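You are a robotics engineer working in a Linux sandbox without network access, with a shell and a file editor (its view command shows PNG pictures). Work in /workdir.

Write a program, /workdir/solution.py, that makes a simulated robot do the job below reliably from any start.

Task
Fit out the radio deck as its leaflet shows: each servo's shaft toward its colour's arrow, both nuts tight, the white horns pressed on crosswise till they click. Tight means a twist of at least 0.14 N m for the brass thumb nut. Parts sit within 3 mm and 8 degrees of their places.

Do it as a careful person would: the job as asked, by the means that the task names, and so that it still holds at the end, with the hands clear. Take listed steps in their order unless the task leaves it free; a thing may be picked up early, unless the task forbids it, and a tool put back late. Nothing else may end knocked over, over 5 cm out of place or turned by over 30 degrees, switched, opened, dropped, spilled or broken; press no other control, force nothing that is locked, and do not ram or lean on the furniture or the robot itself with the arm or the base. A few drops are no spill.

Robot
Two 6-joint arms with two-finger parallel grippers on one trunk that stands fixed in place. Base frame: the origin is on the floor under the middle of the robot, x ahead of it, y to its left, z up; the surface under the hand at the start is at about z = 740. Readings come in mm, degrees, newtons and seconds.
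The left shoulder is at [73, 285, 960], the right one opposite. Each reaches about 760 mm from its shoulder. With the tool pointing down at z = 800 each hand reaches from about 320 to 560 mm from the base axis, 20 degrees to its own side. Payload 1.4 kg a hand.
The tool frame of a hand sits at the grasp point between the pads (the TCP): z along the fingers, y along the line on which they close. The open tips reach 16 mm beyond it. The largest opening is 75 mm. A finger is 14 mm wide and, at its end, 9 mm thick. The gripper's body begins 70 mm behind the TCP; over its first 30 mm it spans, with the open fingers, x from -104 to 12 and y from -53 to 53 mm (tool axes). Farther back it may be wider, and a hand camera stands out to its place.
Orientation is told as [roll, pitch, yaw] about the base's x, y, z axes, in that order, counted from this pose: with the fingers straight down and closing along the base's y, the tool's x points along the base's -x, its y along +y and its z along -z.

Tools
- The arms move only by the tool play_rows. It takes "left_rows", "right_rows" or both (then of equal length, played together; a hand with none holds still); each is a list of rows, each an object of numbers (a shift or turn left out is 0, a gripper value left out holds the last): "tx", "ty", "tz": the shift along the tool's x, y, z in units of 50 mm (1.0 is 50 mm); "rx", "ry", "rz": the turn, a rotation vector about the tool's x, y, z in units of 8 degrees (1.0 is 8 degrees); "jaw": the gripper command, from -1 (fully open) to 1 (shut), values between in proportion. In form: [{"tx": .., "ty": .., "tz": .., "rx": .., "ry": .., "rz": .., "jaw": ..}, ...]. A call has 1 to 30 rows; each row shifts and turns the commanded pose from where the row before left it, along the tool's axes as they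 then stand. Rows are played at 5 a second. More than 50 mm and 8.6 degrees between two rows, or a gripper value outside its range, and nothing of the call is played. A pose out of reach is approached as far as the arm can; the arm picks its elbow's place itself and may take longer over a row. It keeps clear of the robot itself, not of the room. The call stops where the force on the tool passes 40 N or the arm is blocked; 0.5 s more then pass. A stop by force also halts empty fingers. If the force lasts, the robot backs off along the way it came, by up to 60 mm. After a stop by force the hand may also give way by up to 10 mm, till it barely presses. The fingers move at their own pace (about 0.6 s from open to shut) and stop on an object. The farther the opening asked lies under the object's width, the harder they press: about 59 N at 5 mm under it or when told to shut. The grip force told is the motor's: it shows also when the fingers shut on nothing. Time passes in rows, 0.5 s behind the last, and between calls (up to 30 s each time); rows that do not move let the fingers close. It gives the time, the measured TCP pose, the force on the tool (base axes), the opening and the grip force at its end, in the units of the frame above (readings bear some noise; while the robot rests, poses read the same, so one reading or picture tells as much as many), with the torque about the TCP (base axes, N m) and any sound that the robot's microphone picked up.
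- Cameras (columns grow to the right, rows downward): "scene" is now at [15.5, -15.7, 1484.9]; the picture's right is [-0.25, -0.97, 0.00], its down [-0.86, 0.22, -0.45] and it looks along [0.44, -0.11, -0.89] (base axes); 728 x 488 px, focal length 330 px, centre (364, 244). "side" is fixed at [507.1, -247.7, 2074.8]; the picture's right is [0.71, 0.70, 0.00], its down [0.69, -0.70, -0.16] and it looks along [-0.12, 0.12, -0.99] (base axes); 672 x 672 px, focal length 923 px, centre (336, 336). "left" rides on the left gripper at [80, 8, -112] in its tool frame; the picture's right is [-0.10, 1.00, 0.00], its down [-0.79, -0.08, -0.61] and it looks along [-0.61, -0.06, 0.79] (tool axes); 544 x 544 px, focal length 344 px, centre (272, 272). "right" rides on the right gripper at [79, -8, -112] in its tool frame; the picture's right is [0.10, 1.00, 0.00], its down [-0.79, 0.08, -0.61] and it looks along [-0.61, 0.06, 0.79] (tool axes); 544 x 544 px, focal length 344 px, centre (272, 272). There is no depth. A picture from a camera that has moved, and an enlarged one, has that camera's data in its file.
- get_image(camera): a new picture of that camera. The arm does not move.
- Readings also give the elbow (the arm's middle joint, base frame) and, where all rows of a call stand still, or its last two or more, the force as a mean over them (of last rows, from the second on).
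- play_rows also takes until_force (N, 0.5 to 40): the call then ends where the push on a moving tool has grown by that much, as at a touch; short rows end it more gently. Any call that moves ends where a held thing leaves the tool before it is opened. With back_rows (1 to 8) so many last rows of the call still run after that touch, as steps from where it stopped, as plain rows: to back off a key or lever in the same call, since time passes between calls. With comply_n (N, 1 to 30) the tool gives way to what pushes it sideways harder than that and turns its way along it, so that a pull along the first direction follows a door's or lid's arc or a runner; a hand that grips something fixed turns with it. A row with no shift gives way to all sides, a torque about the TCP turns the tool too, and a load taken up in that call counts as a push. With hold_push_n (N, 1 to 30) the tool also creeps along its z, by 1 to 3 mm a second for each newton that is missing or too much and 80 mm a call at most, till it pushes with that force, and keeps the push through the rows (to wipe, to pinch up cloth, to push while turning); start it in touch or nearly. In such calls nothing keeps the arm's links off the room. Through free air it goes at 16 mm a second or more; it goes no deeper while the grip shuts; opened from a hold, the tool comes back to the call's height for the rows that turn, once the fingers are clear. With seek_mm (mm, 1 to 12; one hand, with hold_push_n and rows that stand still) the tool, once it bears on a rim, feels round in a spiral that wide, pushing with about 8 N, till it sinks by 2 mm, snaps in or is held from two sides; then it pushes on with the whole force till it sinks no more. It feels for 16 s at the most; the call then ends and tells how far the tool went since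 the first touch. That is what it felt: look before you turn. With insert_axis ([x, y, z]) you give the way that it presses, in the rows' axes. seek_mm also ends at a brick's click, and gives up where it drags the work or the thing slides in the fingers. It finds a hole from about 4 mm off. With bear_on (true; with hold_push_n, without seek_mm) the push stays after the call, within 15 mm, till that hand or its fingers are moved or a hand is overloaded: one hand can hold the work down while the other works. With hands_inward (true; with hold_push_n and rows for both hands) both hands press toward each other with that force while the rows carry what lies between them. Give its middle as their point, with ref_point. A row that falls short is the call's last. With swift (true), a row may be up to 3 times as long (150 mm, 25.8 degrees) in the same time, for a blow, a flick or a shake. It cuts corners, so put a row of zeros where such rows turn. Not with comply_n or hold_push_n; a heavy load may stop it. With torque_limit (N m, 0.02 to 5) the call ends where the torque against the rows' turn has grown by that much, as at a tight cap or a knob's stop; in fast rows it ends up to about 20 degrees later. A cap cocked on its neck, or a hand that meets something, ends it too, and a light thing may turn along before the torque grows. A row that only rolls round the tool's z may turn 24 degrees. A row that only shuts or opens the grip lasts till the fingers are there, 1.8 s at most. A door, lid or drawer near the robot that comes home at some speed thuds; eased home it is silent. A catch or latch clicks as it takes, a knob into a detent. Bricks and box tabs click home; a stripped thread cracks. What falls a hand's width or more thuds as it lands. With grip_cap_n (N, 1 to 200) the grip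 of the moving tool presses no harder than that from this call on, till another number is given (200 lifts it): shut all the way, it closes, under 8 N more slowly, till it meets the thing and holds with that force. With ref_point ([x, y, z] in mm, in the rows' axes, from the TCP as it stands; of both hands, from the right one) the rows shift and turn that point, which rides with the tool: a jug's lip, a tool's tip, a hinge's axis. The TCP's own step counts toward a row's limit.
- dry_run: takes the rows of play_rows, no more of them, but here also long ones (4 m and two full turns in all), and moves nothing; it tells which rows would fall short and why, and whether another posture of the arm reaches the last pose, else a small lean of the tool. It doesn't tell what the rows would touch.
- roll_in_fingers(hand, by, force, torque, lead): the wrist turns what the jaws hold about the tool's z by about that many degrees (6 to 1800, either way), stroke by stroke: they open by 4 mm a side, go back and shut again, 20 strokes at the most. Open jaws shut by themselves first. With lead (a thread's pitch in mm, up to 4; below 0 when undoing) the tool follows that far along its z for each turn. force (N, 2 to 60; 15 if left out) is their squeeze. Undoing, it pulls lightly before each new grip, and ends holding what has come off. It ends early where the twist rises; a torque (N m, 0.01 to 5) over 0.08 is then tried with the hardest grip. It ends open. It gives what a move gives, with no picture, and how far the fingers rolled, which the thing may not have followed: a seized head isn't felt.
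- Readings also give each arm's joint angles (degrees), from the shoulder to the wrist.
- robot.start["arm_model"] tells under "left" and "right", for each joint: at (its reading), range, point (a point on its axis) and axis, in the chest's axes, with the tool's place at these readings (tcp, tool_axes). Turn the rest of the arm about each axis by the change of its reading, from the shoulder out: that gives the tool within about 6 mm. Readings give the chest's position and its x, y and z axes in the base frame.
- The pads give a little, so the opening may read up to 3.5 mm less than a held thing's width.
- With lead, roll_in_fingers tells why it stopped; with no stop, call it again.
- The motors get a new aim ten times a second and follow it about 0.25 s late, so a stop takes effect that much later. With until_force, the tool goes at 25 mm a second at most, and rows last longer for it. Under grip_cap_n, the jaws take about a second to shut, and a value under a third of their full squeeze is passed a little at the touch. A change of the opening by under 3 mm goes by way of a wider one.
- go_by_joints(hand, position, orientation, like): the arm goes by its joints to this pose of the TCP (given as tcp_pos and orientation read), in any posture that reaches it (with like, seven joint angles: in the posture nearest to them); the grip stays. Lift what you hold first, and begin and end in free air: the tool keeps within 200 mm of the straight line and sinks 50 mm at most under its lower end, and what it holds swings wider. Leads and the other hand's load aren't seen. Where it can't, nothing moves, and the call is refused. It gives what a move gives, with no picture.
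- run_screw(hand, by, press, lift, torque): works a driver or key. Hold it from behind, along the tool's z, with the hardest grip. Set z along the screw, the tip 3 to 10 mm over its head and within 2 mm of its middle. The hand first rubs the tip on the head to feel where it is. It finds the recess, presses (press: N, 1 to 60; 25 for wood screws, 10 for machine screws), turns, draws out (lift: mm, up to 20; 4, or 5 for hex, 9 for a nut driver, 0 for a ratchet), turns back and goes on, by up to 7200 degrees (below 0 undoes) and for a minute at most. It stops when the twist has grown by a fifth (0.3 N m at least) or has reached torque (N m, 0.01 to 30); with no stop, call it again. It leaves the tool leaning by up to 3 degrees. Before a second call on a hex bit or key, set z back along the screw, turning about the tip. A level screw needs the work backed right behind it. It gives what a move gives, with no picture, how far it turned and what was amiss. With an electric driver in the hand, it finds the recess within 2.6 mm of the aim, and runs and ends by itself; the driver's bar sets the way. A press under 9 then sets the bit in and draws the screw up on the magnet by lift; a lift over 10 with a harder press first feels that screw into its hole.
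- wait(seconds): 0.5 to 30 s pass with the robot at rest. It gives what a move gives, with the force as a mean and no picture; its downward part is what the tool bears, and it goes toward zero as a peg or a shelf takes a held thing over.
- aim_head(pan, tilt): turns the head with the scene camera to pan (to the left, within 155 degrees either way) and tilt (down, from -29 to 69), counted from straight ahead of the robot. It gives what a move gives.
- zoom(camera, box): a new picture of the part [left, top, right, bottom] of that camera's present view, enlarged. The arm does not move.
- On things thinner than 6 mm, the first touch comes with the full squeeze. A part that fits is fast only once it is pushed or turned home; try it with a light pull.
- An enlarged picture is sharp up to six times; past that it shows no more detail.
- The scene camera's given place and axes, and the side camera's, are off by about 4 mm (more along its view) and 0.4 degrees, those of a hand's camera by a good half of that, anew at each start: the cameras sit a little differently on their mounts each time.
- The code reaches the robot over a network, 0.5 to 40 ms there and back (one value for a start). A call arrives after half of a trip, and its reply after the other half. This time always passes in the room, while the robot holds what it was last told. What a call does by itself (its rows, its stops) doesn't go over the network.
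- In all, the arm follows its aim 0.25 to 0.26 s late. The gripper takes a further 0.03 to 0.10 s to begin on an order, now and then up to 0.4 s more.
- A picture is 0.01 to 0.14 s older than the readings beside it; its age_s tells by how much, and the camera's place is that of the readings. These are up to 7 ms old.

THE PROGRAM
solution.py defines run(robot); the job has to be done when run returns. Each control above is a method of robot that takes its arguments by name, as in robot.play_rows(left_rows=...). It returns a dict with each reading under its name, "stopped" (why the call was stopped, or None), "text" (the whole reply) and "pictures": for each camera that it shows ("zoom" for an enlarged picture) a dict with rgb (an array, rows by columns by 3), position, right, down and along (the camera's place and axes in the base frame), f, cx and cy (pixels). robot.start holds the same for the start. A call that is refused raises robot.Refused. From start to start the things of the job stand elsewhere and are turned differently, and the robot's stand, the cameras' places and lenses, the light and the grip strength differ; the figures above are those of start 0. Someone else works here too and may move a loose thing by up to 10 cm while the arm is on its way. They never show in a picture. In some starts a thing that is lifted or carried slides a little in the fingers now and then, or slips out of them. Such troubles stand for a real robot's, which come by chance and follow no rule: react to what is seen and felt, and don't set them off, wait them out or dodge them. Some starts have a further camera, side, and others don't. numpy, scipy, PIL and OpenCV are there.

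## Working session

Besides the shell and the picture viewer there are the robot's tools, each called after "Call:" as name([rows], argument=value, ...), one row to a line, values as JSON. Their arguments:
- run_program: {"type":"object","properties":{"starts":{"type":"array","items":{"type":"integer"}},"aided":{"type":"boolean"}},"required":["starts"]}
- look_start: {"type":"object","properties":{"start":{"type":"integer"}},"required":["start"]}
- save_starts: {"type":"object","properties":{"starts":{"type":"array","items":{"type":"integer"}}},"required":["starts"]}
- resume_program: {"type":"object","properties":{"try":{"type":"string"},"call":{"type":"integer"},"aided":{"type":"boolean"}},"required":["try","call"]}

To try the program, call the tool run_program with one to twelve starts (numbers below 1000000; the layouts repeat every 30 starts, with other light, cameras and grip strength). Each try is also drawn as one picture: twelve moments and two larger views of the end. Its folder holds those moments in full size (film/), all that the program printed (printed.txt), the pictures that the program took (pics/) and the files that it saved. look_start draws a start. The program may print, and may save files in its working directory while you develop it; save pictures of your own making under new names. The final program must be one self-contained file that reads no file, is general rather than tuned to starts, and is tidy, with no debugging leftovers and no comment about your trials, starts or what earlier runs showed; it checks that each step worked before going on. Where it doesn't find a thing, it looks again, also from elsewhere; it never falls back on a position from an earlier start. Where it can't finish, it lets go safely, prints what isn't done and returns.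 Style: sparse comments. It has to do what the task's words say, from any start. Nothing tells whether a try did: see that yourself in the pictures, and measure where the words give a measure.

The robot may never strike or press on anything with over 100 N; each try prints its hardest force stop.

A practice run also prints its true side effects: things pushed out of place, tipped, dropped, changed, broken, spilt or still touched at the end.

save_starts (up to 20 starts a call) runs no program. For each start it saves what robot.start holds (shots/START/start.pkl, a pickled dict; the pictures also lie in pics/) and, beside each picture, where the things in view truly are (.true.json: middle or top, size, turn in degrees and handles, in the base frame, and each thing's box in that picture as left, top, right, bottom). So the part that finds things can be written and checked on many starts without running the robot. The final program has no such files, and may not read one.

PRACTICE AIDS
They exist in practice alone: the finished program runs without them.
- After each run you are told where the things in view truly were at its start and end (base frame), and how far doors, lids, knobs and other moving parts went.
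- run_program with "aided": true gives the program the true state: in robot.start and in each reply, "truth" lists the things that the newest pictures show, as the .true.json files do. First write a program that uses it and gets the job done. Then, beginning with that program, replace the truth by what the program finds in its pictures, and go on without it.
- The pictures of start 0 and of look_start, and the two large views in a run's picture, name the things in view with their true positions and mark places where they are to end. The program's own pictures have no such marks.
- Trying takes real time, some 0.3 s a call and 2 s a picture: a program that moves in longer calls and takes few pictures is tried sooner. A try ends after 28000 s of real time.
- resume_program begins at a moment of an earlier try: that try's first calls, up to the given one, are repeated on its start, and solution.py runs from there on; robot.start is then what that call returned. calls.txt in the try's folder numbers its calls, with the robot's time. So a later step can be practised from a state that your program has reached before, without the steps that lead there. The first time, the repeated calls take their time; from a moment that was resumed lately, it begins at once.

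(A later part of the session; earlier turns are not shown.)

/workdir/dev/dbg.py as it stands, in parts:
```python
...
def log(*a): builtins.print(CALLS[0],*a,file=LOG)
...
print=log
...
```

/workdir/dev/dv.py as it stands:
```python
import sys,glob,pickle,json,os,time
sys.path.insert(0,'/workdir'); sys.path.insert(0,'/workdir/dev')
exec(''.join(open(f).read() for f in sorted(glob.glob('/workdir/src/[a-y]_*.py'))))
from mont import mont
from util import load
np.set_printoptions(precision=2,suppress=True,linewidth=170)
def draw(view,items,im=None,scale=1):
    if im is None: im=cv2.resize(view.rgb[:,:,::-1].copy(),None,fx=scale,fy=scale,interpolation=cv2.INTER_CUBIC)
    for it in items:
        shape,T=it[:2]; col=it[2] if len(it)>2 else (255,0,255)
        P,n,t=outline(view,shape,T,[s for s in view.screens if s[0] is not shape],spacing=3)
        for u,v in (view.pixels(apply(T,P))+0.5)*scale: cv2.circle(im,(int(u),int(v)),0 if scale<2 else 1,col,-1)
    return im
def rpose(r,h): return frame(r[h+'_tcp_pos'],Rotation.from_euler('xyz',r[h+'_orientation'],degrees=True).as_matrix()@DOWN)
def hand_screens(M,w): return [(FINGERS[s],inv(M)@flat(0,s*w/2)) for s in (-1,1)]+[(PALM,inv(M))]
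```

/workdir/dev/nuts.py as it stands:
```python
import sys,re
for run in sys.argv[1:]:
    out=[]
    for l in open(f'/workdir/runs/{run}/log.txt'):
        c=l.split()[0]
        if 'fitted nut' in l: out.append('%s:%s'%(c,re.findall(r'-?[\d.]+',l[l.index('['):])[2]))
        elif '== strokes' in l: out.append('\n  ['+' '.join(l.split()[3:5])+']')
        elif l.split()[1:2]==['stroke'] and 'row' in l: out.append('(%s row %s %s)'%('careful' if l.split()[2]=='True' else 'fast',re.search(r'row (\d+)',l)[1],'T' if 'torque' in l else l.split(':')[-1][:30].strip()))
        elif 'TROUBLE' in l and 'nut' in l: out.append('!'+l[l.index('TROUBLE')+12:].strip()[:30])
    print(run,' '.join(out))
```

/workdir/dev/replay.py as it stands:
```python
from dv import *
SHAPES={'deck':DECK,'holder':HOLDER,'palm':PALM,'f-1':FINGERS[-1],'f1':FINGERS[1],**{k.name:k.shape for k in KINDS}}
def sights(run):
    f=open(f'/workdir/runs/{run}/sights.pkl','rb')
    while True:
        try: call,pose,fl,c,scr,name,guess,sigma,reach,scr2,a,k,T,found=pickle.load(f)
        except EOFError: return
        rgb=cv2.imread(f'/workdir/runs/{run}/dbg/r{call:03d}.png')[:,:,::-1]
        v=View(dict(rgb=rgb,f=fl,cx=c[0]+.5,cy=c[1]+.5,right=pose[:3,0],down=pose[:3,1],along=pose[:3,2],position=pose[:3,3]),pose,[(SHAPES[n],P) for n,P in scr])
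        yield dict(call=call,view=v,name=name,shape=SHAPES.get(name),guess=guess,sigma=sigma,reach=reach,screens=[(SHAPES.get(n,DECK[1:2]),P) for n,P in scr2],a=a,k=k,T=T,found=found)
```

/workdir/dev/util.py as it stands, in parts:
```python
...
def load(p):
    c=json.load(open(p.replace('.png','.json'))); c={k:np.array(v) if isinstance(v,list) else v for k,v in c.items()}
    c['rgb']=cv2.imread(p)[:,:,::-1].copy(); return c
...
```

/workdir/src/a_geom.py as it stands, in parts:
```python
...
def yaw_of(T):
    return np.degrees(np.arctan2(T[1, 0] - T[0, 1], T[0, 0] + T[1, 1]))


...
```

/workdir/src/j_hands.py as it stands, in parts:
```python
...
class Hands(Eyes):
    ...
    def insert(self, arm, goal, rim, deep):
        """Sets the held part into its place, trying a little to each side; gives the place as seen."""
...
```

Call:
run_program(starts=[122,125,128,130,132,134,137,138,142,145,146,148])

```text
start 122: the program ran to its end; ended at 1419 s after 867 calls; force stops 0; side effects: none; picture: runs/031_start122/film.png
truly, at the start (base frame, mm): plywood deck middle [325.0, -170.0, 781.0], turned -90.0 degrees; red servo middle [347.0, 59.0, 763.0], turned 114.0 degrees; yellow servo middle [338.0, 126.0, 763.0], turned -152.0 degrees; green servo middle [480.0, -37.0, 763.0], turned 160.0 degrees; blue radio battery middle [515.0, -293.0, 752.0], turned 71.0 degrees; grey receiver middle [323.0, -331.0, 752.0], turned -20.0 degrees; black clamp strap middle [426.0, -360.0, 747.0], turned 169.0 degrees; white servo horn middle [535.0, 92.0, 745.0], turned 16.0 degrees; white servo horn middle [454.0, -200.0, 745.0], turned 43.0 degrees; white servo horn middle [390.0, -20.0, 745.0], turned 162.0 degrees; brass thumb nut middle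 [246.0, -346.0, 745.0], turned -125.0 degrees; brass thumb nut middle [446.0, -140.0, 745.0], turned -19.0 degrees; red nose cone middle [350.0, 240.0, 871.0], turned -90.0 degrees; broken black propeller middle [350.0, 250.0, 843.0], turned -90.0 degrees; horn holder middle [540.0, -100.0, 748.0], turned -90.0 degrees; orange propeller middle [515.0, 230.0, 771.0], turned -90.0 degrees
truly, at the end (base frame, mm): plywood deck middle [325.0, -170.0, 781.0], turned -90.0 degrees; red servo middle [326.0, -97.0, 781.0], turned -90.0 degrees; yellow servo middle [326.0, -140.0, 781.0], turned 91.0 degrees; green servo middle [326.0, -182.0, 781.0], turned -90.0 degrees; blue radio battery middle [307.0, -238.0, 796.0], turned 90.0 degrees; grey receiver middle [344.0, -239.0, 796.0], turned 90.0 degrees; black clamp strap middle [325.0, -239.0, 815.0], turned -90.0 degrees; white servo horn middle [336.0, -97.0, 804.0], turned 89.0 degrees; white servo horn middle [336.0, -182.0, 804.0], turned 90.0 degrees; white servo horn middle [316.0, -140.0, 804.0], turned 91.0 degrees; brass thumb nut middle [277.0, -238.0, 819.0], turned 122.0 degrees; brass thumb nut middle [373.0, -238.0, 819.0], turned 86.0 degrees; red nose cone middle [350.0, 240.0, 871.0], turned -90.0 degrees
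t 3005 62 fingers did not close on the green servo|867 The radio deck is fitted out.

start 125: the program ran to its end; ended at 1458 s after 903 calls; force stops 0; side effects: none; picture: runs/031_start125/film.png
truly, at the start (base frame, mm): plywood deck middle [410.0, -172.0, 781.0], turned -97.0 degrees; red servo middle [602.0, 43.0, 763.0], turned 90.0 degrees; yellow servo middle [447.0, 14.0, 763.0], turned 155.0 degrees; green servo middle [536.0, -45.0, 763.0], turned -170.0 degrees; blue radio battery middle [489.0, -339.0, 752.0], turned -31.0 degrees; grey receiver middle [562.0, -371.0, 752.0], turned -111.0 degrees; black clamp strap middle [566.0, -194.0, 747.0], turned -31.0 degrees; white servo horn middle [540.0, -157.0, 745.0], turned -60.0 degrees; white servo horn middle [639.0, -315.0, 745.0], turned -34.0 degrees; white servo horn middle [525.0, 43.0, 745.0], turned -139.0 degrees; brass thumb nut middle [356.0, -384.0, 745.0], turned 89.0 degrees; brass thumb nut middle [510.0, -407.0, 745.0], turned -71.0 degrees; red nose cone middle [450.0, 240.0, 871.0], turned -90.0 degrees; broken black propeller middle [450.0, 250.0, 843.0], turned -90.0 degrees; horn holder middle [640.0, -100.0, 748.0], turned -90.0 degrees; orange propeller middle [615.0, 230.0, 771.0], turned -90.0 degrees
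truly, at the end (base frame, mm): plywood deck middle [410.0, -172.0, 781.0], turned -97.0 degrees; red servo middle [420.0, -101.0, 781.0], turned -97.0 degrees; yellow servo middle [414.0, -143.0, 781.0], turned 83.0 degrees; green servo middle [409.0, -185.0, 781.0], turned -97.0 degrees; blue radio battery middle [383.0, -237.0, 796.0], turned -97.0 degrees; grey receiver middle [421.0, -242.0, 796.0], turned -97.0 degrees; black clamp strap middle [402.0, -241.0, 815.0], turned -98.0 degrees; white servo horn middle [419.0, -186.0, 804.0], turned 83.0 degrees; white servo horn middle [430.0, -102.0, 804.0], turned 84.0 degrees; white servo horn middle [404.0, -142.0, 804.0], turned 83.0 degrees; brass thumb nut middle [449.0, -246.0, 819.0], turned 153.0 degrees; brass thumb nut middle [354.0, -234.0, 819.0], turned 48.0 degrees
t 3021 903 The radio deck is fitted out.

start 128: the program ran to its end; ended at 1412 s after 936 calls; force stops 0; side effects: none; picture: runs/031_start128/film.png
truly, at the start (base frame, mm): plywood deck middle [312.0, -142.0, 781.0], turned -92.0 degrees; red servo middle [463.0, -174.0, 763.0], turned -19.0 degrees; yellow servo middle [469.0, -50.0, 763.0], turned -98.0 degrees; green servo middle [361.0, 30.0, 763.0], turned -51.0 degrees; blue radio battery middle [319.0, -339.0, 752.0], turned 73.0 degrees; grey receiver middle [506.0, -368.0, 752.0], turned 89.0 degrees; black clamp strap middle [495.0, -239.0, 747.0], turned -100.0 degrees; white servo horn middle [400.0, -294.0, 745.0], turned -71.0 degrees; white servo horn middle [423.0, -247.0, 746.0], turned 132.0 degrees; white servo horn middle [443.0, 40.0, 745.0], turned -12.0 degrees; brass thumb nut middle [448.0, -314.0, 745.0], turned -11.0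 degrees; brass thumb nut middle [418.0, -415.0, 745.0], turned 8.0 degrees; red nose cone middle [350.0, 240.0, 871.0], turned -90.0 degrees; broken black propeller middle [350.0, 250.0, 843.0], turned -90.0 degrees; horn holder middle [540.0, -100.0, 748.0], turned -90.0 degrees; orange propeller middle [515.0, 230.0, 771.0], turned -90.0 degrees
truly, at the end (base frame, mm): plywood deck middle [303.0, -139.0, 781.0], turned -97.0 degrees; red servo middle [312.0, -67.0, 781.0], turned -97.0 degrees; yellow servo middle [307.0, -109.0, 781.0], turned 83.0 degrees; green servo middle [302.0, -150.0, 781.0], turned -96.0 degrees; blue radio battery middle [276.0, -204.0, 796.0], turned 83.0 degrees; grey receiver middle [314.0, -209.0, 796.0], turned 83.0 degrees; black clamp strap middle [296.0, -206.0, 815.0], turned -96.0 degrees; white servo horn middle [311.0, -151.0, 804.0], turned -96.0 degrees; white servo horn middle [322.0, -68.0, 804.0], turned 83.0 degrees; white servo horn middle [297.0, -108.0, 804.0], turned -98.0 degrees; brass thumb nut middle [343.0, -212.0, 819.0], turned 4.0 degrees; brass thumb nut middle [248.0, -201.0, 819.0], turned -156.0 degrees; red nose cone middle [350.0, 240.0, 871.0], turned -90.0 degrees
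t 3007 881 fingers did not close on the horn|886 horn is not where it was|936 The radio deck is fitted out.

start 130: the program ran to its end; ended at 1231 s after 722 calls; force stops 0; side effects: none; picture: runs/031_start130/film.png
truly, at the start (base frame, mm): plywood deck middle [323.0, -80.0, 781.0], turned -99.0 degrees; red servo middle [261.0, -307.0, 763.0], turned 93.0 degrees; yellow servo middle [408.0, 88.0, 763.0], turned 64.0 degrees; green servo middle [477.0, -180.0, 763.0], turned -177.0 degrees; blue radio battery middle [252.0, -253.0, 752.0], turned 129.0 degrees; grey receiver middle [536.0, -323.0, 752.0], turned -177.0 degrees; black clamp strap middle [496.0, -248.0, 747.0], turned -91.0 degrees; white servo horn middle [351.0, -291.0, 745.0], turned 22.0 degrees; white servo horn middle [420.0, -299.0, 745.0], turned 105.0 degrees; white servo horn middle [439.0, -45.0, 745.0], turned -7.0 degrees; brass thumb nut middle [338.0, -337.0, 745.0], turned -156.0 degrees; brass thumb nut middle [430.0, -364.0, 745.0], turned -88.0 degrees; red nose cone middle [350.0, 240.0, 871.0], turned -90.0 degrees; broken black propeller middle [350.0, 250.0, 843.0], turned -90.0 degrees; horn holder middle [540.0, -100.0, 748.0], turned -90.0 degrees; orange propeller middle [515.0, 230.0, 771.0], turned -90.0 degrees
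truly, at the end (base frame, mm): plywood deck middle [323.0, -80.0, 781.0], turned -99.0 degrees; red servo middle [334.0, -9.0, 781.0], turned -99.0 degrees; yellow servo middle [327.0, -51.0, 781.0], turned 81.0 degrees; green servo middle [322.0, -92.0, 781.0], turned -98.0 degrees; blue radio battery middle [293.0, -145.0, 796.0], turned 81.0 degrees; grey receiver middle [331.0, -150.0, 796.0], turned 81.0 degrees; black clamp strap middle [312.0, -148.0, 815.0], turned -99.0 degrees; white servo horn middle [332.0, -93.0, 804.0], turned 81.0 degrees; white servo horn middle [317.0, -49.0, 804.0], turned 82.0 degrees; white servo horn middle [344.0, -11.0, 804.0], turned -98.0 degrees; brass thumb nut middle [360.0, -155.0, 819.0], turned -136.0 degrees; brass thumb nut middle [265.0, -140.0, 819.0], turned 180.0 degrees; red nose cone middle [350.0, 240.0, 871.0], turned -90.0 degrees
t 2725 193 battery is not where it was|722 The radio deck is fitted out.

start 132: the program ran to its end; ended at 1291 s after 795 calls; force stops 0; side effects: none; picture: runs/031_start132/film.png
truly, at the start (base frame, mm): plywood deck middle [308.0, -176.0, 781.0], turned -81.0 degrees; red servo middle [437.0, -297.0, 763.0], turned -166.0 degrees; yellow servo middle [377.0, 69.0, 763.0], turned 89.0 degrees; green servo middle [440.0, -128.0, 763.0], turned -48.0 degrees; blue radio battery middle [537.0, -383.0, 752.0], turned -9.0 degrees; grey receiver middle [316.0, -391.0, 752.0], turned -168.0 degrees; black clamp strap middle [501.0, -228.0, 747.0], turned 75.0 degrees; white servo horn middle [381.0, -10.0, 745.0], turned 76.0 degrees; white servo horn middle [479.0, -307.0, 745.0], turned 97.0 degrees; white servo horn middle [454.0, -10.0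, 745.0], turned -67.0 degrees; brass thumb nut middle [379.0, -401.0, 745.0], turned 135.0 degrees; brass thumb nut middle [521.0, -309.0, 745.0], turned 108.0 degrees; red nose cone middle [350.0, 240.0, 871.0], turned -90.0 degrees; broken black propeller middle [350.0, 250.0, 843.0], turned -90.0 degrees; orange propeller middle [515.0, 230.0, 771.0], turned -90.0 degrees; horn holder middle [540.0, -100.0, 748.0], turned -90.0 degrees
truly, at the end (base frame, mm): plywood deck middle [303.0, -174.0, 781.0], turned -83.0 degrees; red servo middle [295.0, -102.0, 781.0], turned -83.0 degrees; yellow servo middle [299.0, -144.0, 781.0], turned 96.0 degrees; green servo middle [304.0, -186.0, 781.0], turned -84.0 degrees; blue radio battery middle [292.0, -244.0, 796.0], turned -84.0 degrees; grey receiver middle [330.0, -240.0, 796.0], turned -83.0 degrees; black clamp strap middle [311.0, -243.0, 815.0], turned 97.0 degrees; white servo horn middle [289.0, -145.0, 804.0], turned 98.0 degrees; white servo horn middle [314.0, -185.0, 804.0], turned 97.0 degrees; white servo horn middle [305.0, -101.0, 804.0], turned -82.0 degrees; brass thumb nut middle [263.0, -247.0, 819.0], turned 6.0 degrees; brass thumb nut middle [359.0, -236.0, 819.0], turned -141.0 degrees; red nose cone middle [350.0, 240.0, 871.0], turned -90.0 degrees
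t 2786 795 The radio deck is fitted out.

start 134: the program ran to its end; ended at 1315 s after 809 calls; force stops 0; side effects: none; picture: runs/031_start134/film.png
truly, at the start (base frame, mm): plywood deck middle [348.0, -33.0, 781.0], turned 98.0 degrees; red servo middle [513.0, -359.0, 763.0], turned -136.0 degrees; yellow servo middle [516.0, 84.0, 763.0], turned 9.0 degrees; green servo middle [448.0, -206.0, 763.0], turned -12.0 degrees; blue radio battery middle [434.0, -285.0, 752.0], turned -3.0 degrees; grey receiver middle [263.0, -329.0, 752.0], turned 78.0 degrees; black clamp strap middle [493.0, -108.0, 747.0], turned -178.0 degrees; white servo horn middle [455.0, -334.0, 745.0], turned -78.0 degrees; white servo horn middle [464.0, 94.0, 745.0], turned 178.0 degrees; white servo horn middle [507.0, -293.0, 745.0], turned 7.0 degrees; brass thumb nut middle [504.0, -248.0, 745.0], turned 136.0 degrees; brass thumb nut middle [380.0, -349.0, 745.0], turned -83.0 degrees; red nose cone middle [350.0, 240.0, 871.0], turned -90.0 degrees; broken black propeller middle [350.0, 250.0, 843.0], turned -90.0 degrees; horn holder middle [540.0, -100.0, 748.0], turned -90.0 degrees; orange propeller middle [515.0, 230.0, 771.0], turned -90.0 degrees
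truly, at the end (base frame, mm): plywood deck middle [348.0, -33.0, 781.0], turned 98.0 degrees; red servo middle [357.0, -104.0, 781.0], turned 97.0 degrees; yellow servo middle [352.0, -62.0, 781.0], turned -82.0 degrees; green servo middle [347.0, -21.0, 781.0], turned 97.0 degrees; blue radio battery middle [358.0, 38.0, 796.0], turned -82.0 degrees; grey receiver middle [320.0, 32.0, 796.0], turned 98.0 degrees; black clamp strap middle [339.0, 35.0, 815.0], turned 97.0 degrees; white servo horn middle [337.0, -22.0, 804.0], turned -83.0 degrees; white servo horn middle [347.0, -105.0, 804.0], turned -85.0 degrees; white servo horn middle [362.0, -61.0, 804.0], turned -83.0 degrees; brass thumb nut middle [387.0, 41.0, 819.0], turned 12.0 degrees; brass thumb nut middle [291.0, 28.0, 819.0], turned 20.0 degrees; red nose cone middle [350.0, 240.0, 871.0], turned -90.0 degrees
t 2831 121 TROUBLE there is less room at the yellow servo than it seemed|809 The radio deck is fitted out.

start 137: the program ran to its end; ended at 1936 s after 1188 calls; force stops 0; side effects: none; picture: runs/031_start137/film.png
truly, at the start (base frame, mm): plywood deck middle [475.0, -320.0, 781.0], turned -90.0 degrees; red servo middle [648.0, -490.0, 763.0], turned 145.0 degrees; yellow servo middle [689.0, -97.0, 763.0], turned -122.0 degrees; green servo middle [370.0, -393.0, 763.0], turned -174.0 degrees; blue radio battery middle [423.0, -488.0, 752.0], turned 95.0 degrees; grey receiver middle [527.0, -487.0, 752.0], turned 127.0 degrees; black clamp strap middle [480.0, -69.0, 747.0], turned 159.0 degrees; white servo horn middle [614.0, -226.0, 745.0], turned -87.0 degrees; white servo horn middle [590.0, -298.0, 745.0], turned -56.0 degrees; white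 servo horn middle [532.0, -572.0, 745.0], turned -124.0 degrees; brass thumb nut middle [673.0, -414.0, 745.0], turned -103.0 degrees; brass thumb nut middle [600.0, -404.0, 745.0], turned 92.0 degrees; red nose cone middle [500.0, 90.0, 871.0], turned -90.0 degrees; broken black propeller middle [500.0, 100.0, 843.0], turned -90.0 degrees
truly, at the end (base frame, mm): plywood deck middle [475.0, -320.0, 781.0], turned -90.0 degrees; red servo middle [475.0, -249.0, 781.0], turned -90.0 degrees; yellow servo middle [476.0, -291.0, 781.0], turned 90.0 degrees; green servo middle [475.0, -332.0, 781.0], turned -90.0 degrees; blue radio battery middle [456.0, -388.0, 796.0], turned 90.0 degrees; grey receiver middle [494.0, -389.0, 796.0], turned 90.0 degrees; black clamp strap middle [476.0, -389.0, 815.0], turned 90.0 degrees; white servo horn middle [466.0, -291.0, 804.0], turned -90.0 degrees; white servo horn middle [485.0, -332.0, 804.0], turned -87.0 degrees; white servo horn middle [485.0, -249.0, 804.0], turned -90.0 degrees; brass thumb nut middle [523.0, -388.0, 819.0], turned 139.0 degrees; brass thumb nut middle [427.0, -388.0, 819.0], turned 76.0 degrees
t 4151  the nut|550 TROUBLE there is less room at the nut than it seemed|1095 fingers do not get down beside the horn|1108 fingers do not get down beside the horn|1119 fingers do not get down beside the horn|1125 TROUBLE there is less room at the horn than it seemed|1188 The radio deck is fitted out.

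start 138: the program ran to its end; ended at 1306 s after 786 calls; force stops 0; side effects: none; picture: runs/031_start138/film.png
truly, at the start (base frame, mm): plywood deck middle [359.0, -224.0, 781.0], turned -93.0 degrees; red servo middle [473.0, 21.0, 763.0], turned -2.0 degrees; yellow servo middle [499.0, -89.0, 763.0], turned 95.0 degrees; green servo middle [408.0, -23.0, 763.0], turned -119.0 degrees; blue radio battery middle [306.0, -390.0, 752.0], turned 27.0 degrees; grey receiver middle [546.0, -434.0, 752.0], turned -151.0 degrees; black clamp strap middle [517.0, -305.0, 747.0], turned -56.0 degrees; white servo horn middle [529.0, -213.0, 745.0], turned -55.0 degrees; white servo horn middle [518.0, -140.0, 745.0], turned 94.0 degrees; white servo horn middle [477.0, -218.0, 745.0], turned 32.0 degrees; brass thumb nut middle [465.0, -408.0, 745.0], turned -97.0 degrees; brass thumb nut middle [392.0, -415.0, 745.0], turned -25.0 degrees; red nose cone middle [400.0, 190.0, 871.0], turned -90.0 degrees; broken black propeller middle [400.0, 200.0, 843.0], turned -90.0 degrees; horn holder middle [590.0, -150.0, 748.0], turned -90.0 degrees; orange propeller middle [565.0, 180.0, 771.0], turned -90.0 degrees
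truly, at the end (base frame, mm): plywood deck middle [359.0, -224.0, 781.0], turned -93.0 degrees; red servo middle [363.0, -152.0, 781.0], turned -93.0 degrees; yellow servo middle [360.0, -194.0, 781.0], turned 87.0 degrees; green servo middle [359.0, -235.0, 781.0], turned -93.0 degrees; blue radio battery middle [336.0, -290.0, 796.0], turned 87.0 degrees; grey receiver middle [375.0, -293.0, 796.0], turned 87.0 degrees; black clamp strap middle [355.0, -292.0, 815.0], turned -94.0 degrees; white servo horn middle [350.0, -194.0, 804.0], turned -93.0 degrees; white servo horn middle [373.0, -153.0, 804.0], turned 87.0 degrees; white servo horn middle [369.0, -236.0, 804.0], turned 87.0 degrees; brass thumb nut middle [307.0, -289.0, 819.0], turned 117.0 degrees; brass thumb nut middle [403.0, -294.0, 819.0], turned 16.0 degrees
t 2879 786 The radio deck is fitted out.

start 142: the program ran to its end; ended at 1328 s after 847 calls; force stops 0; side effects: none; picture: runs/031_start142/film.png
truly, at the start (base frame, mm): plywood deck middle [382.0, -83.0, 781.0], turned 96.0 degrees; red servo middle [516.0, -137.0, 763.0], turned -99.0 degrees; yellow servo middle [465.0, 94.0, 763.0], turned -96.0 degrees; green servo middle [497.0, -3.0, 763.0], turned 9.0 degrees; blue radio battery middle [350.0, -273.0, 752.0], turned -19.0 degrees; grey receiver middle [429.0, -310.0, 752.0], turned 6.0 degrees; black clamp strap middle [506.0, -264.0, 747.0], turned -86.0 degrees; white servo horn middle [508.0, -336.0, 745.0], turned 153.0 degrees; white servo horn middle [371.0, -371.0, 745.0], turned -163.0 degrees; white servo horn middle [493.0, -227.0, 745.0], turned -2.0 degrees; brass thumb nut middle [320.0, -402.0, 745.0], turned -81.0 degrees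; brass thumb nut middle [283.0, -304.0, 745.0], turned 58.0 degrees; red nose cone middle [400.0, 240.0, 871.0], turned -90.0 degrees; broken black propeller middle [400.0, 250.0, 843.0], turned -90.0 degrees; orange propeller middle [565.0, 230.0, 771.0], turned -90.0 degrees; propeller holder middle [565.0, 230.0, 759.0], turned -90.0 degrees
truly, at the end (base frame, mm): plywood deck middle [382.0, -83.0, 781.0], turned 96.0 degrees; red servo middle [389.0, -155.0, 781.0], turned 95.0 degrees; yellow servo middle [385.0, -113.0, 781.0], turned -85.0 degrees; green servo middle [381.0, -72.0, 781.0], turned 95.0 degrees; blue radio battery middle [394.0, -13.0, 796.0], turned -85.0 degrees; grey receiver middle [356.0, -17.0, 796.0], turned -84.0 degrees; black clamp strap middle [375.0, -15.0, 815.0], turned -85.0 degrees; white servo horn middle [395.0, -112.0, 804.0], turned 96.0 degrees; white servo horn middle [379.0, -155.0, 804.0], turned 96.0 degrees; white servo horn middle [371.0, -73.0, 804.0], turned 96.0 degrees; brass thumb nut middle [423.0, -11.0, 819.0], turned 156.0 degrees; brass thumb nut middle [327.0, -20.0, 819.0], turned -168.0 degrees
t 2773 847 The radio deck is fitted out.

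start 145: the program ran to its end; ended at 1289 s after 790 calls; force stops 0; side effects: none; picture: runs/031_start145/film.png
truly, at the start (base frame, mm): plywood deck middle [351.0, -185.0, 781.0], turned -89.0 degrees; red servo middle [423.0, -425.0, 763.0], turned -103.0 degrees; yellow servo middle [426.0, -27.0, 763.0], turned 8.0 degrees; green servo middle [523.0, -369.0, 763.0], turned 42.0 degrees; blue radio battery middle [412.0, -365.0, 752.0], turned -5.0 degrees; grey receiver middle [588.0, -439.0, 752.0], turned -25.0 degrees; black clamp strap middle [519.0, -288.0, 747.0], turned -68.0 degrees; white servo horn middle [468.0, -372.0, 745.0], turned -82.0 degrees; white servo horn middle [530.0, 9.0, 745.0], turned 116.0 degrees; white servo horn middle [470.0, -128.0, 745.0], turned -52.0 degrees; brass thumb nut middle [533.0, -115.0, 745.0], turned 135.0 degrees; brass thumb nut middle [343.0, -418.0, 745.0], turned 133.0 degrees; red nose cone middle [400.0, 190.0, 871.0], turned -90.0 degrees; broken black propeller middle [400.0, 200.0, 843.0], turned -90.0 degrees; orange propeller middle [565.0, 180.0, 771.0], turned -90.0 degrees; propeller holder middle [565.0, 180.0, 759.0], turned -90.0 degrees
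truly, at the end (base frame, mm): plywood deck middle [351.0, -185.0, 781.0], turned -89.0 degrees; red servo middle [350.0, -113.0, 781.0], turned -90.0 degrees; yellow servo middle [351.0, -155.0, 781.0], turned 91.0 degrees; green servo middle [350.0, -196.0, 781.0], turned -89.0 degrees; blue radio battery middle [332.0, -253.0, 796.0], turned 91.0 degrees; grey receiver middle [371.0, -253.0, 796.0], turned 91.0 degrees; black clamp strap middle [352.0, -254.0, 815.0], turned -89.0 degrees; white servo horn middle [360.0, -196.0, 804.0], turned -90.0 degrees; white servo horn middle [360.0, -113.0, 804.0], turned 91.0 degrees; white servo horn middle [341.0, -155.0, 804.0], turned -89.0 degrees; brass thumb nut middle [304.0, -253.0, 819.0], turned -75.0 degrees; brass thumb nut middle [400.0, -252.0, 819.0], turned 116.0 degrees
t 2813 309 TROUBLE there is less room at the nut than it seemed|790 The radio deck is fitted out.

start 146: the program ran to its end; ended at 1226 s after 706 calls; force stops 0; side effects: none; picture: runs/031_start146/film.png
truly, at the start (base frame, mm): plywood deck middle [325.0, -220.0, 781.0], turned -90.0 degrees; red servo middle [333.0, -1.0, 763.0], turned 23.0 degrees; yellow servo middle [446.0, -71.0, 763.0], turned -63.0 degrees; green servo middle [446.0, 34.0, 763.0], turned 129.0 degrees; blue radio battery middle [456.0, -363.0, 752.0], turned -125.0 degrees; grey receiver middle [459.0, -137.0, 752.0], turned -2.0 degrees; black clamp strap middle [486.0, -311.0, 747.0], turned -91.0 degrees; white servo horn middle [434.0, -213.0, 745.0], turned 155.0 degrees; white servo horn middle [507.0, -289.0, 745.0], turned -36.0 degrees; white servo horn middle [329.0, -394.0, 745.0], turned 78.0 degrees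; brass thumb nut middle [488.0, -241.0, 745.0], turned 5.0 degrees; brass thumb nut middle [373.0, -447.0, 745.0], turned 156.0 degrees; red nose cone middle [350.0, 190.0, 871.0], turned -90.0 degrees; broken black propeller middle [350.0, 200.0, 843.0], turned -90.0 degrees; horn holder middle [540.0, -150.0, 748.0], turned -90.0 degrees; orange propeller middle [515.0, 180.0, 771.0], turned -90.0 degrees
truly, at the end (base frame, mm): plywood deck middle [324.0, -220.0, 781.0], turned -90.0 degrees; red servo middle [325.0, -147.0, 781.0], turned -91.0 degrees; yellow servo middle [325.0, -189.0, 781.0], turned 90.0 degrees; green servo middle [325.0, -232.0, 781.0], turned -90.0 degrees; blue radio battery middle [305.0, -287.0, 796.0], turned -91.0 degrees; grey receiver middle [343.0, -288.0, 796.0], turned -90.0 degrees; black clamp strap middle [324.0, -288.0, 815.0], turned -91.0 degrees; white servo horn middle [315.0, -189.0, 804.0], turned 91.0 degrees; white servo horn middle [335.0, -148.0, 804.0], turned -91.0 degrees; white servo horn middle [335.0, -232.0, 804.0], turned 90.0 degrees; brass thumb nut middle [372.0, -288.0, 819.0], turned 175.0 degrees; brass thumb nut middle [276.0, -287.0, 819.0], turned -2.0 degrees
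t 2711 145 receiver is not where it was|706 The radio deck is fitted out.

start 148: the program ran to its end; ended at 1384 s after 852 calls; force stops 0; side effects: none; picture: runs/031_start148/film.png
truly, at the start (base frame, mm): plywood deck middle [404.0, -158.0, 781.0], turned -100.0 degrees; red servo middle [379.0, 46.0, 763.0], turned -164.0 degrees; yellow servo middle [584.0, 21.0, 763.0], turned 105.0 degrees; green servo middle [449.0, 8.0, 763.0], turned 128.0 degrees; blue radio battery middle [353.0, -388.0, 752.0], turned -51.0 degrees; grey receiver middle [527.0, -152.0, 752.0], turned 84.0 degrees; black clamp strap middle [458.0, -373.0, 747.0], turned -141.0 degrees; white servo horn middle [540.0, -258.0, 745.0], turned 144.0 degrees; white servo horn middle [615.0, -287.0, 745.0], turned -75.0 degrees; white servo horn middle [553.0, -86.0, 745.0], turned -79.0 degrees; brass thumb nut middle [644.0, -375.0, 745.0], turned -139.0 degrees; brass thumb nut middle [338.0, -311.0, 745.0], turned 155.0 degrees; red nose cone middle [450.0, 240.0, 871.0], turned -90.0 degrees; broken black propeller middle [450.0, 250.0, 843.0], turned -90.0 degrees
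truly, at the end (base frame, mm): plywood deck middle [404.0, -160.0, 781.0], turned -100.0 degrees; red servo middle [417.0, -89.0, 781.0], turned -100.0 degrees; yellow servo middle [410.0, -130.0, 781.0], turned 80.0 degrees; green servo middle [402.0, -171.0, 781.0], turned -100.0 degrees; blue radio battery middle [373.0, -223.0, 796.0], turned -100.0 degrees; grey receiver middle [410.0, -229.0, 796.0], turned 79.0 degrees; black clamp strap middle [391.0, -227.0, 815.0], turned -100.0 degrees; white servo horn middle [412.0, -173.0, 804.0], turned 80.0 degrees; white servo horn middle [400.0, -128.0, 804.0], turned -101.0 degrees; white servo horn middle [427.0, -91.0, 804.0], turned -100.0 degrees; brass thumb nut middle [345.0, -218.0, 819.0], turned 109.0 degrees; brass thumb nut middle [439.0, -235.0, 819.0], turned -65.0 degrees
t 2940 293 fingers do not get down beside the nut|852 The radio deck is fitted out.
```

```bash
cd /workdir; python dev/nuts.py $(cd runs; ls -d 031_*) 2>&1 | cut -c1-200 | tail -40; ls runs/031_start128 runs/031_start128/film; cat runs/031_start128/printed.txt | tail -5 | cut -c1-600
```

```text
  [right 32] 340:3.4 352:3.2 364:2.6 376:2.1 389:1.5 401:1.1 
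  [right 32] 478:3.5 489:3.1 500:1.7 513:1.9 525:0.9 536:0.9 547:0.5 560:0.2 574:-0.7 589:-0.6 (careful row 17 T) 602:1.4 
  [right 32] 622:0.1 634:0.7 646:0.3 661:-0.3 (careful row 4 T) 673:-0. 
  [right 33] 694:-0.3
031_start134 
  [right 32] 338:3.7 348:3.3 359:2.7 372:2.2 385:1.8 395:1.1 
  [right 31] 444:4.7 457:4.2 470:3.7 483:3.3 497:2.7 510:2.2 522:1.7 533:1.2 546:0.8 559:0.2 (careful row 23 T) 574:-0.1 
  [right 32] 589:1.2 602:0.5 616:0.2 630:-0.4 (careful row 10 T) 643:-0.3 670:-0.5 (careful row 6 T) 680:-0.7 
  [right 31] 697:0.
031_start137 !e is less room at the nut than 
  [right 30] 387:7.3 !fingers did not close on the n 396:6.2 !e is less room at the nut than !fingers do not get down beside 
  [right 30] 481:3.3 492:3. 505:2.4 519:2. 532:1.4 545:1. !e is less room at the nut than 
  [right 31] 677:3.7 690:3.2 703:2.7 717:2.4 730:1.9 743:1.4 755:0.7 769:0.3 783:-0.4 798:-0.8 (careful row 15 T) 813:-1.1 
  [right 30] 831:1.3 842:0.9 855:0.4 870:-0. (careful row 24 T) 879:-0.2 905:-0.7 (careful row 3 T) 917:-0.6 
  [right 31] 931:-0.7
031_start138 
  [right 32] 301:3.4 313:3.1 324:2.7 337:2.2 349:1.6 362:1.2 
  [right 32] 442:3.9 453:3.4 466:2.9 479:2.5 490:2. 503:1.6 516:1. 530:0.5 543:-0.2 558:-0.5 (careful row 18 T) 571:-1.2 
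  [right 32] 588:0.5 602:0.6 617:0.1 629:-0.6 (careful row 24 T) 639:-0.3 (careful row 7 T) 666:-1.1 
  [right 32] 680:-1.2
031_start142 
  [right 31] 347:3.6 360:3.2 373:2.9 386:2.4 399:1.8 412:1.5 425:0.8 
  [right 31] 487:4.6 498:4.2 511:3.6 523:3.2 536:2.8 549:2.3 562:1.9 575:1.3 588:0.8 602:0.3 (careful row 19 T) 618:-0.1 
  [right 31] 630:0.5 645:0.3 660:-0.1 675:-0.5 (careful row 3 T) 687:-0.6 
  [right 31] 701:0.
031_start145 !e is less room at the nut than 
  [right 32] 343:3.6 356:3.4 368:3. 381:2.7 394:2. 407:1.6 419:1. 
  [right 32] 454:3.6 465:3.2 477:2.7 490:2.2 502:1.6 514:1.4 526:0.6 541:0.3 555:-0.3 569:-0.7 (careful row 20 T) 581:-1.3 
  [right 32] 595:0.5 610:0.3 623:-0.3 637:-1.1 (careful row 7 T) 648:-0.6 
  [right 32] 665:-0.8
031_start146 
  [right 32] 275:3.5 288:3.2 299:2.7 312:2.1 323:1.7 335:1.3 348:0.7 
  [right 34] 413:3.5 424:3. 435:2.3 448:1.7 461:1. 474:0.6 488:0.3 502:-0.5 516:-0.9 (careful row 16 T) 531:-0.7 
  [right 32] 544:0.3 557:-0. 572:-0.2 (careful row 29 T) 584:-0.5 
  [right 34] 596:-0.8
031_start148 !fingers do not get down beside 
  [right 32] 327:4.4 337:3.7 350:3.1 363:2.8 376:2.3 389:0.5 
  [right 32] 448:4.2 461:3.4 472:2.7 485:2.2 497:1.7 508:1.3 520:0.8 532:0.3 545:-0.4 560:-0.7 (careful row 24 T) 572:-0.8 
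  [right 32] 585:0.6 598:0.1 613:-0.1 628:-0.8 (careful row 22 T) 640:-0.2 (careful row 15 the held thing left the tool;) 668:-1.3 
  [right 32] 687:-0.2
runs/031_start128:
calls.txt
dbg
film
film.png
log.txt
looks.pkl
moves.txt
pics
printed.txt
sights.pkl
solution.py

runs/031_start128/film:
00_0s.png
01_47s.png
02_98s.png
03_172s.png
04_240s.png
05_334s.png
06_468s.png
07_646s.png
08_848s.png
09_1062s.png
10_1240s.png
11_1412s.png
t 3007 881 fingers did not close on the horn|886 horn is not where it was|936 The radio deck is fitted out.
```

View /workdir/runs/031_start128/film.png

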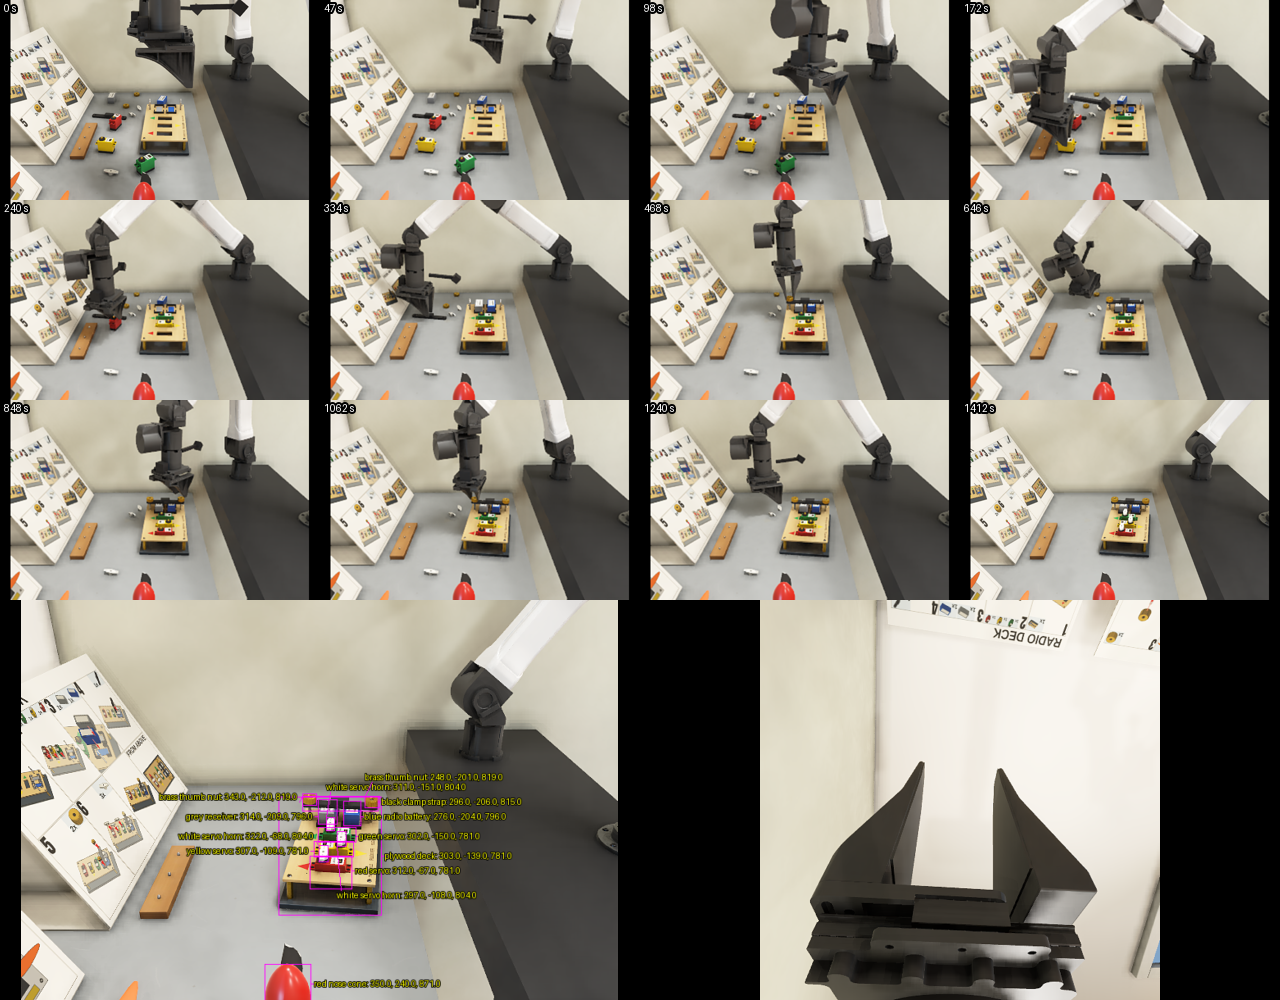

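```bash
cd /workdir; cat > dev/wr.py <<'E'
import sys,re,glob,numpy as np
for f in sorted(glob.glob(f'/workdir/runs/{sys.argv[1]}_start*/log.txt')):
    out=[]; seq=[]
    for l in open(f):
        if '== strokes' in l: out.append('|')
        m=re.match(r"(\d+) +wrench (\S+) \[([^\]]*)\]",l)
        if m: seq.append('%.2f'%float(m[2])); lead=float(m[3].split()[5])
        if ' stroke ' in l and seq: out.append(('%s' if 'True True' in l else '(%s)')%(' '.join(seq[-4:])+' @%.1f'%lead)); seq=[]
    print(f.split('/')[-2][4:],*out)
E
python dev/wr.py 031; python - <<'E'
import sys; sys.path.insert(0,'/workdir/dev')
from replay import *
for run in ('031_start128','031_start132'):
    f=open(f'/workdir/runs/{run}/sights.pkl','rb'); out=[]
    while True:
        try: call,pose,fl,c,scr,name,guess,sigma,reach,scr2,a,k,T,found=pickle.load(f)
        except EOFError: break
        if name in('deck','?') and call>250 and found>0.6: out.append((call,T[0,3],T[1,3],yaw_of(T)))
    print(run,' '.join('%d:%.0f,%.0f,%.1f'%o for a,o in zip(out,out[1:]) if abs(a[3]-o[3])>0.7 or np.hypot(a[1]-o[1],a[2]-o[2])>3))
E
```

```text
start122 | | 0.18 0.17 0.22 0.37 @2.2 | (0.13 0.09 0.10 0.08 @1.3) 0.22 0.26 0.29 0.32 @1.9 | -0.01 0.12 0.04 0.46 @2.4
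start125 | | 0.00 0.08 0.17 0.32 @1.7 | 0.23 0.21 0.42 @2.3 | 0.18 0.30 0.27 0.37 @2.7
start128 | | 0.28 0.23 0.23 0.39 @2.7 | (0.05 0.14 0.19 0.24 @1.9) (0.03 0.11 0.17 0.17 @1.7) (0.01 0.10 0.26 0.20 @1.6) (-0.02 0.08 0.18 0.13 @1.5) (0.09 0.10 0.12 0.09 @1.2) 0.23 0.28 0.30 0.32 @1.9 | 0.16 0.24 0.23 0.35 @3.1
start130 | | 0.15 0.30 0.30 0.32 @2.8 | 0.29 0.45 @3.3 | 0.37 @1.9
start132 | | 0.17 0.27 0.26 0.37 @1.8 | 0.28 0.21 0.21 0.32 @1.7 | 0.28 0.39 @2.4
start134 | | 0.27 0.24 0.31 @2.3 | (0.17 0.16 0.13 0.13 @1.4) 0.10 0.28 0.21 0.45 @2.6 | 0.19 0.31 @2.3
start137 | | | 0.27 0.30 0.14 0.33 @1.9 | (0.14 0.18 0.28 0.15 @1.2) 0.41 @2.3 | 0.31 @2.1
start138 | | 0.11 0.07 0.26 0.45 @2.5 | (0.13 0.16 0.14 0.16 @1.9) 0.27 0.58 @2.5 | 0.20 0.20 0.42 @2.4
start142 | | 0.32 @2.1 | 0.15 0.25 0.41 @2.6 | 0.39 @2.2
start145 | | 0.20 0.35 @2.1 | 0.14 0.13 0.19 0.40 @1.8 | 0.34 @2.2
start146 | | 0.25 0.31 @2.3 | 0.32 @1.6 | 0.27 0.27 0.38 @2.2
start148 | | 0.27 0.31 @2.4 | (0.16 0.20 0.21 0.21 @2.0) 0.17 0.25 0.29 0.42 @3.0 | 0.46 @2.2
031_start128 577:327,-135,-93.5 601:328,-134,-96.2 601:322,-134,-96.4 825:304,-151,-94.9 828:321,-133,-96.3 855:316,-132,-96.8 891:322,-131,-96.3
031_start132 536:317,-182,-80.6 602:320,-178,-82.9 622:314,-181,-83.0
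```

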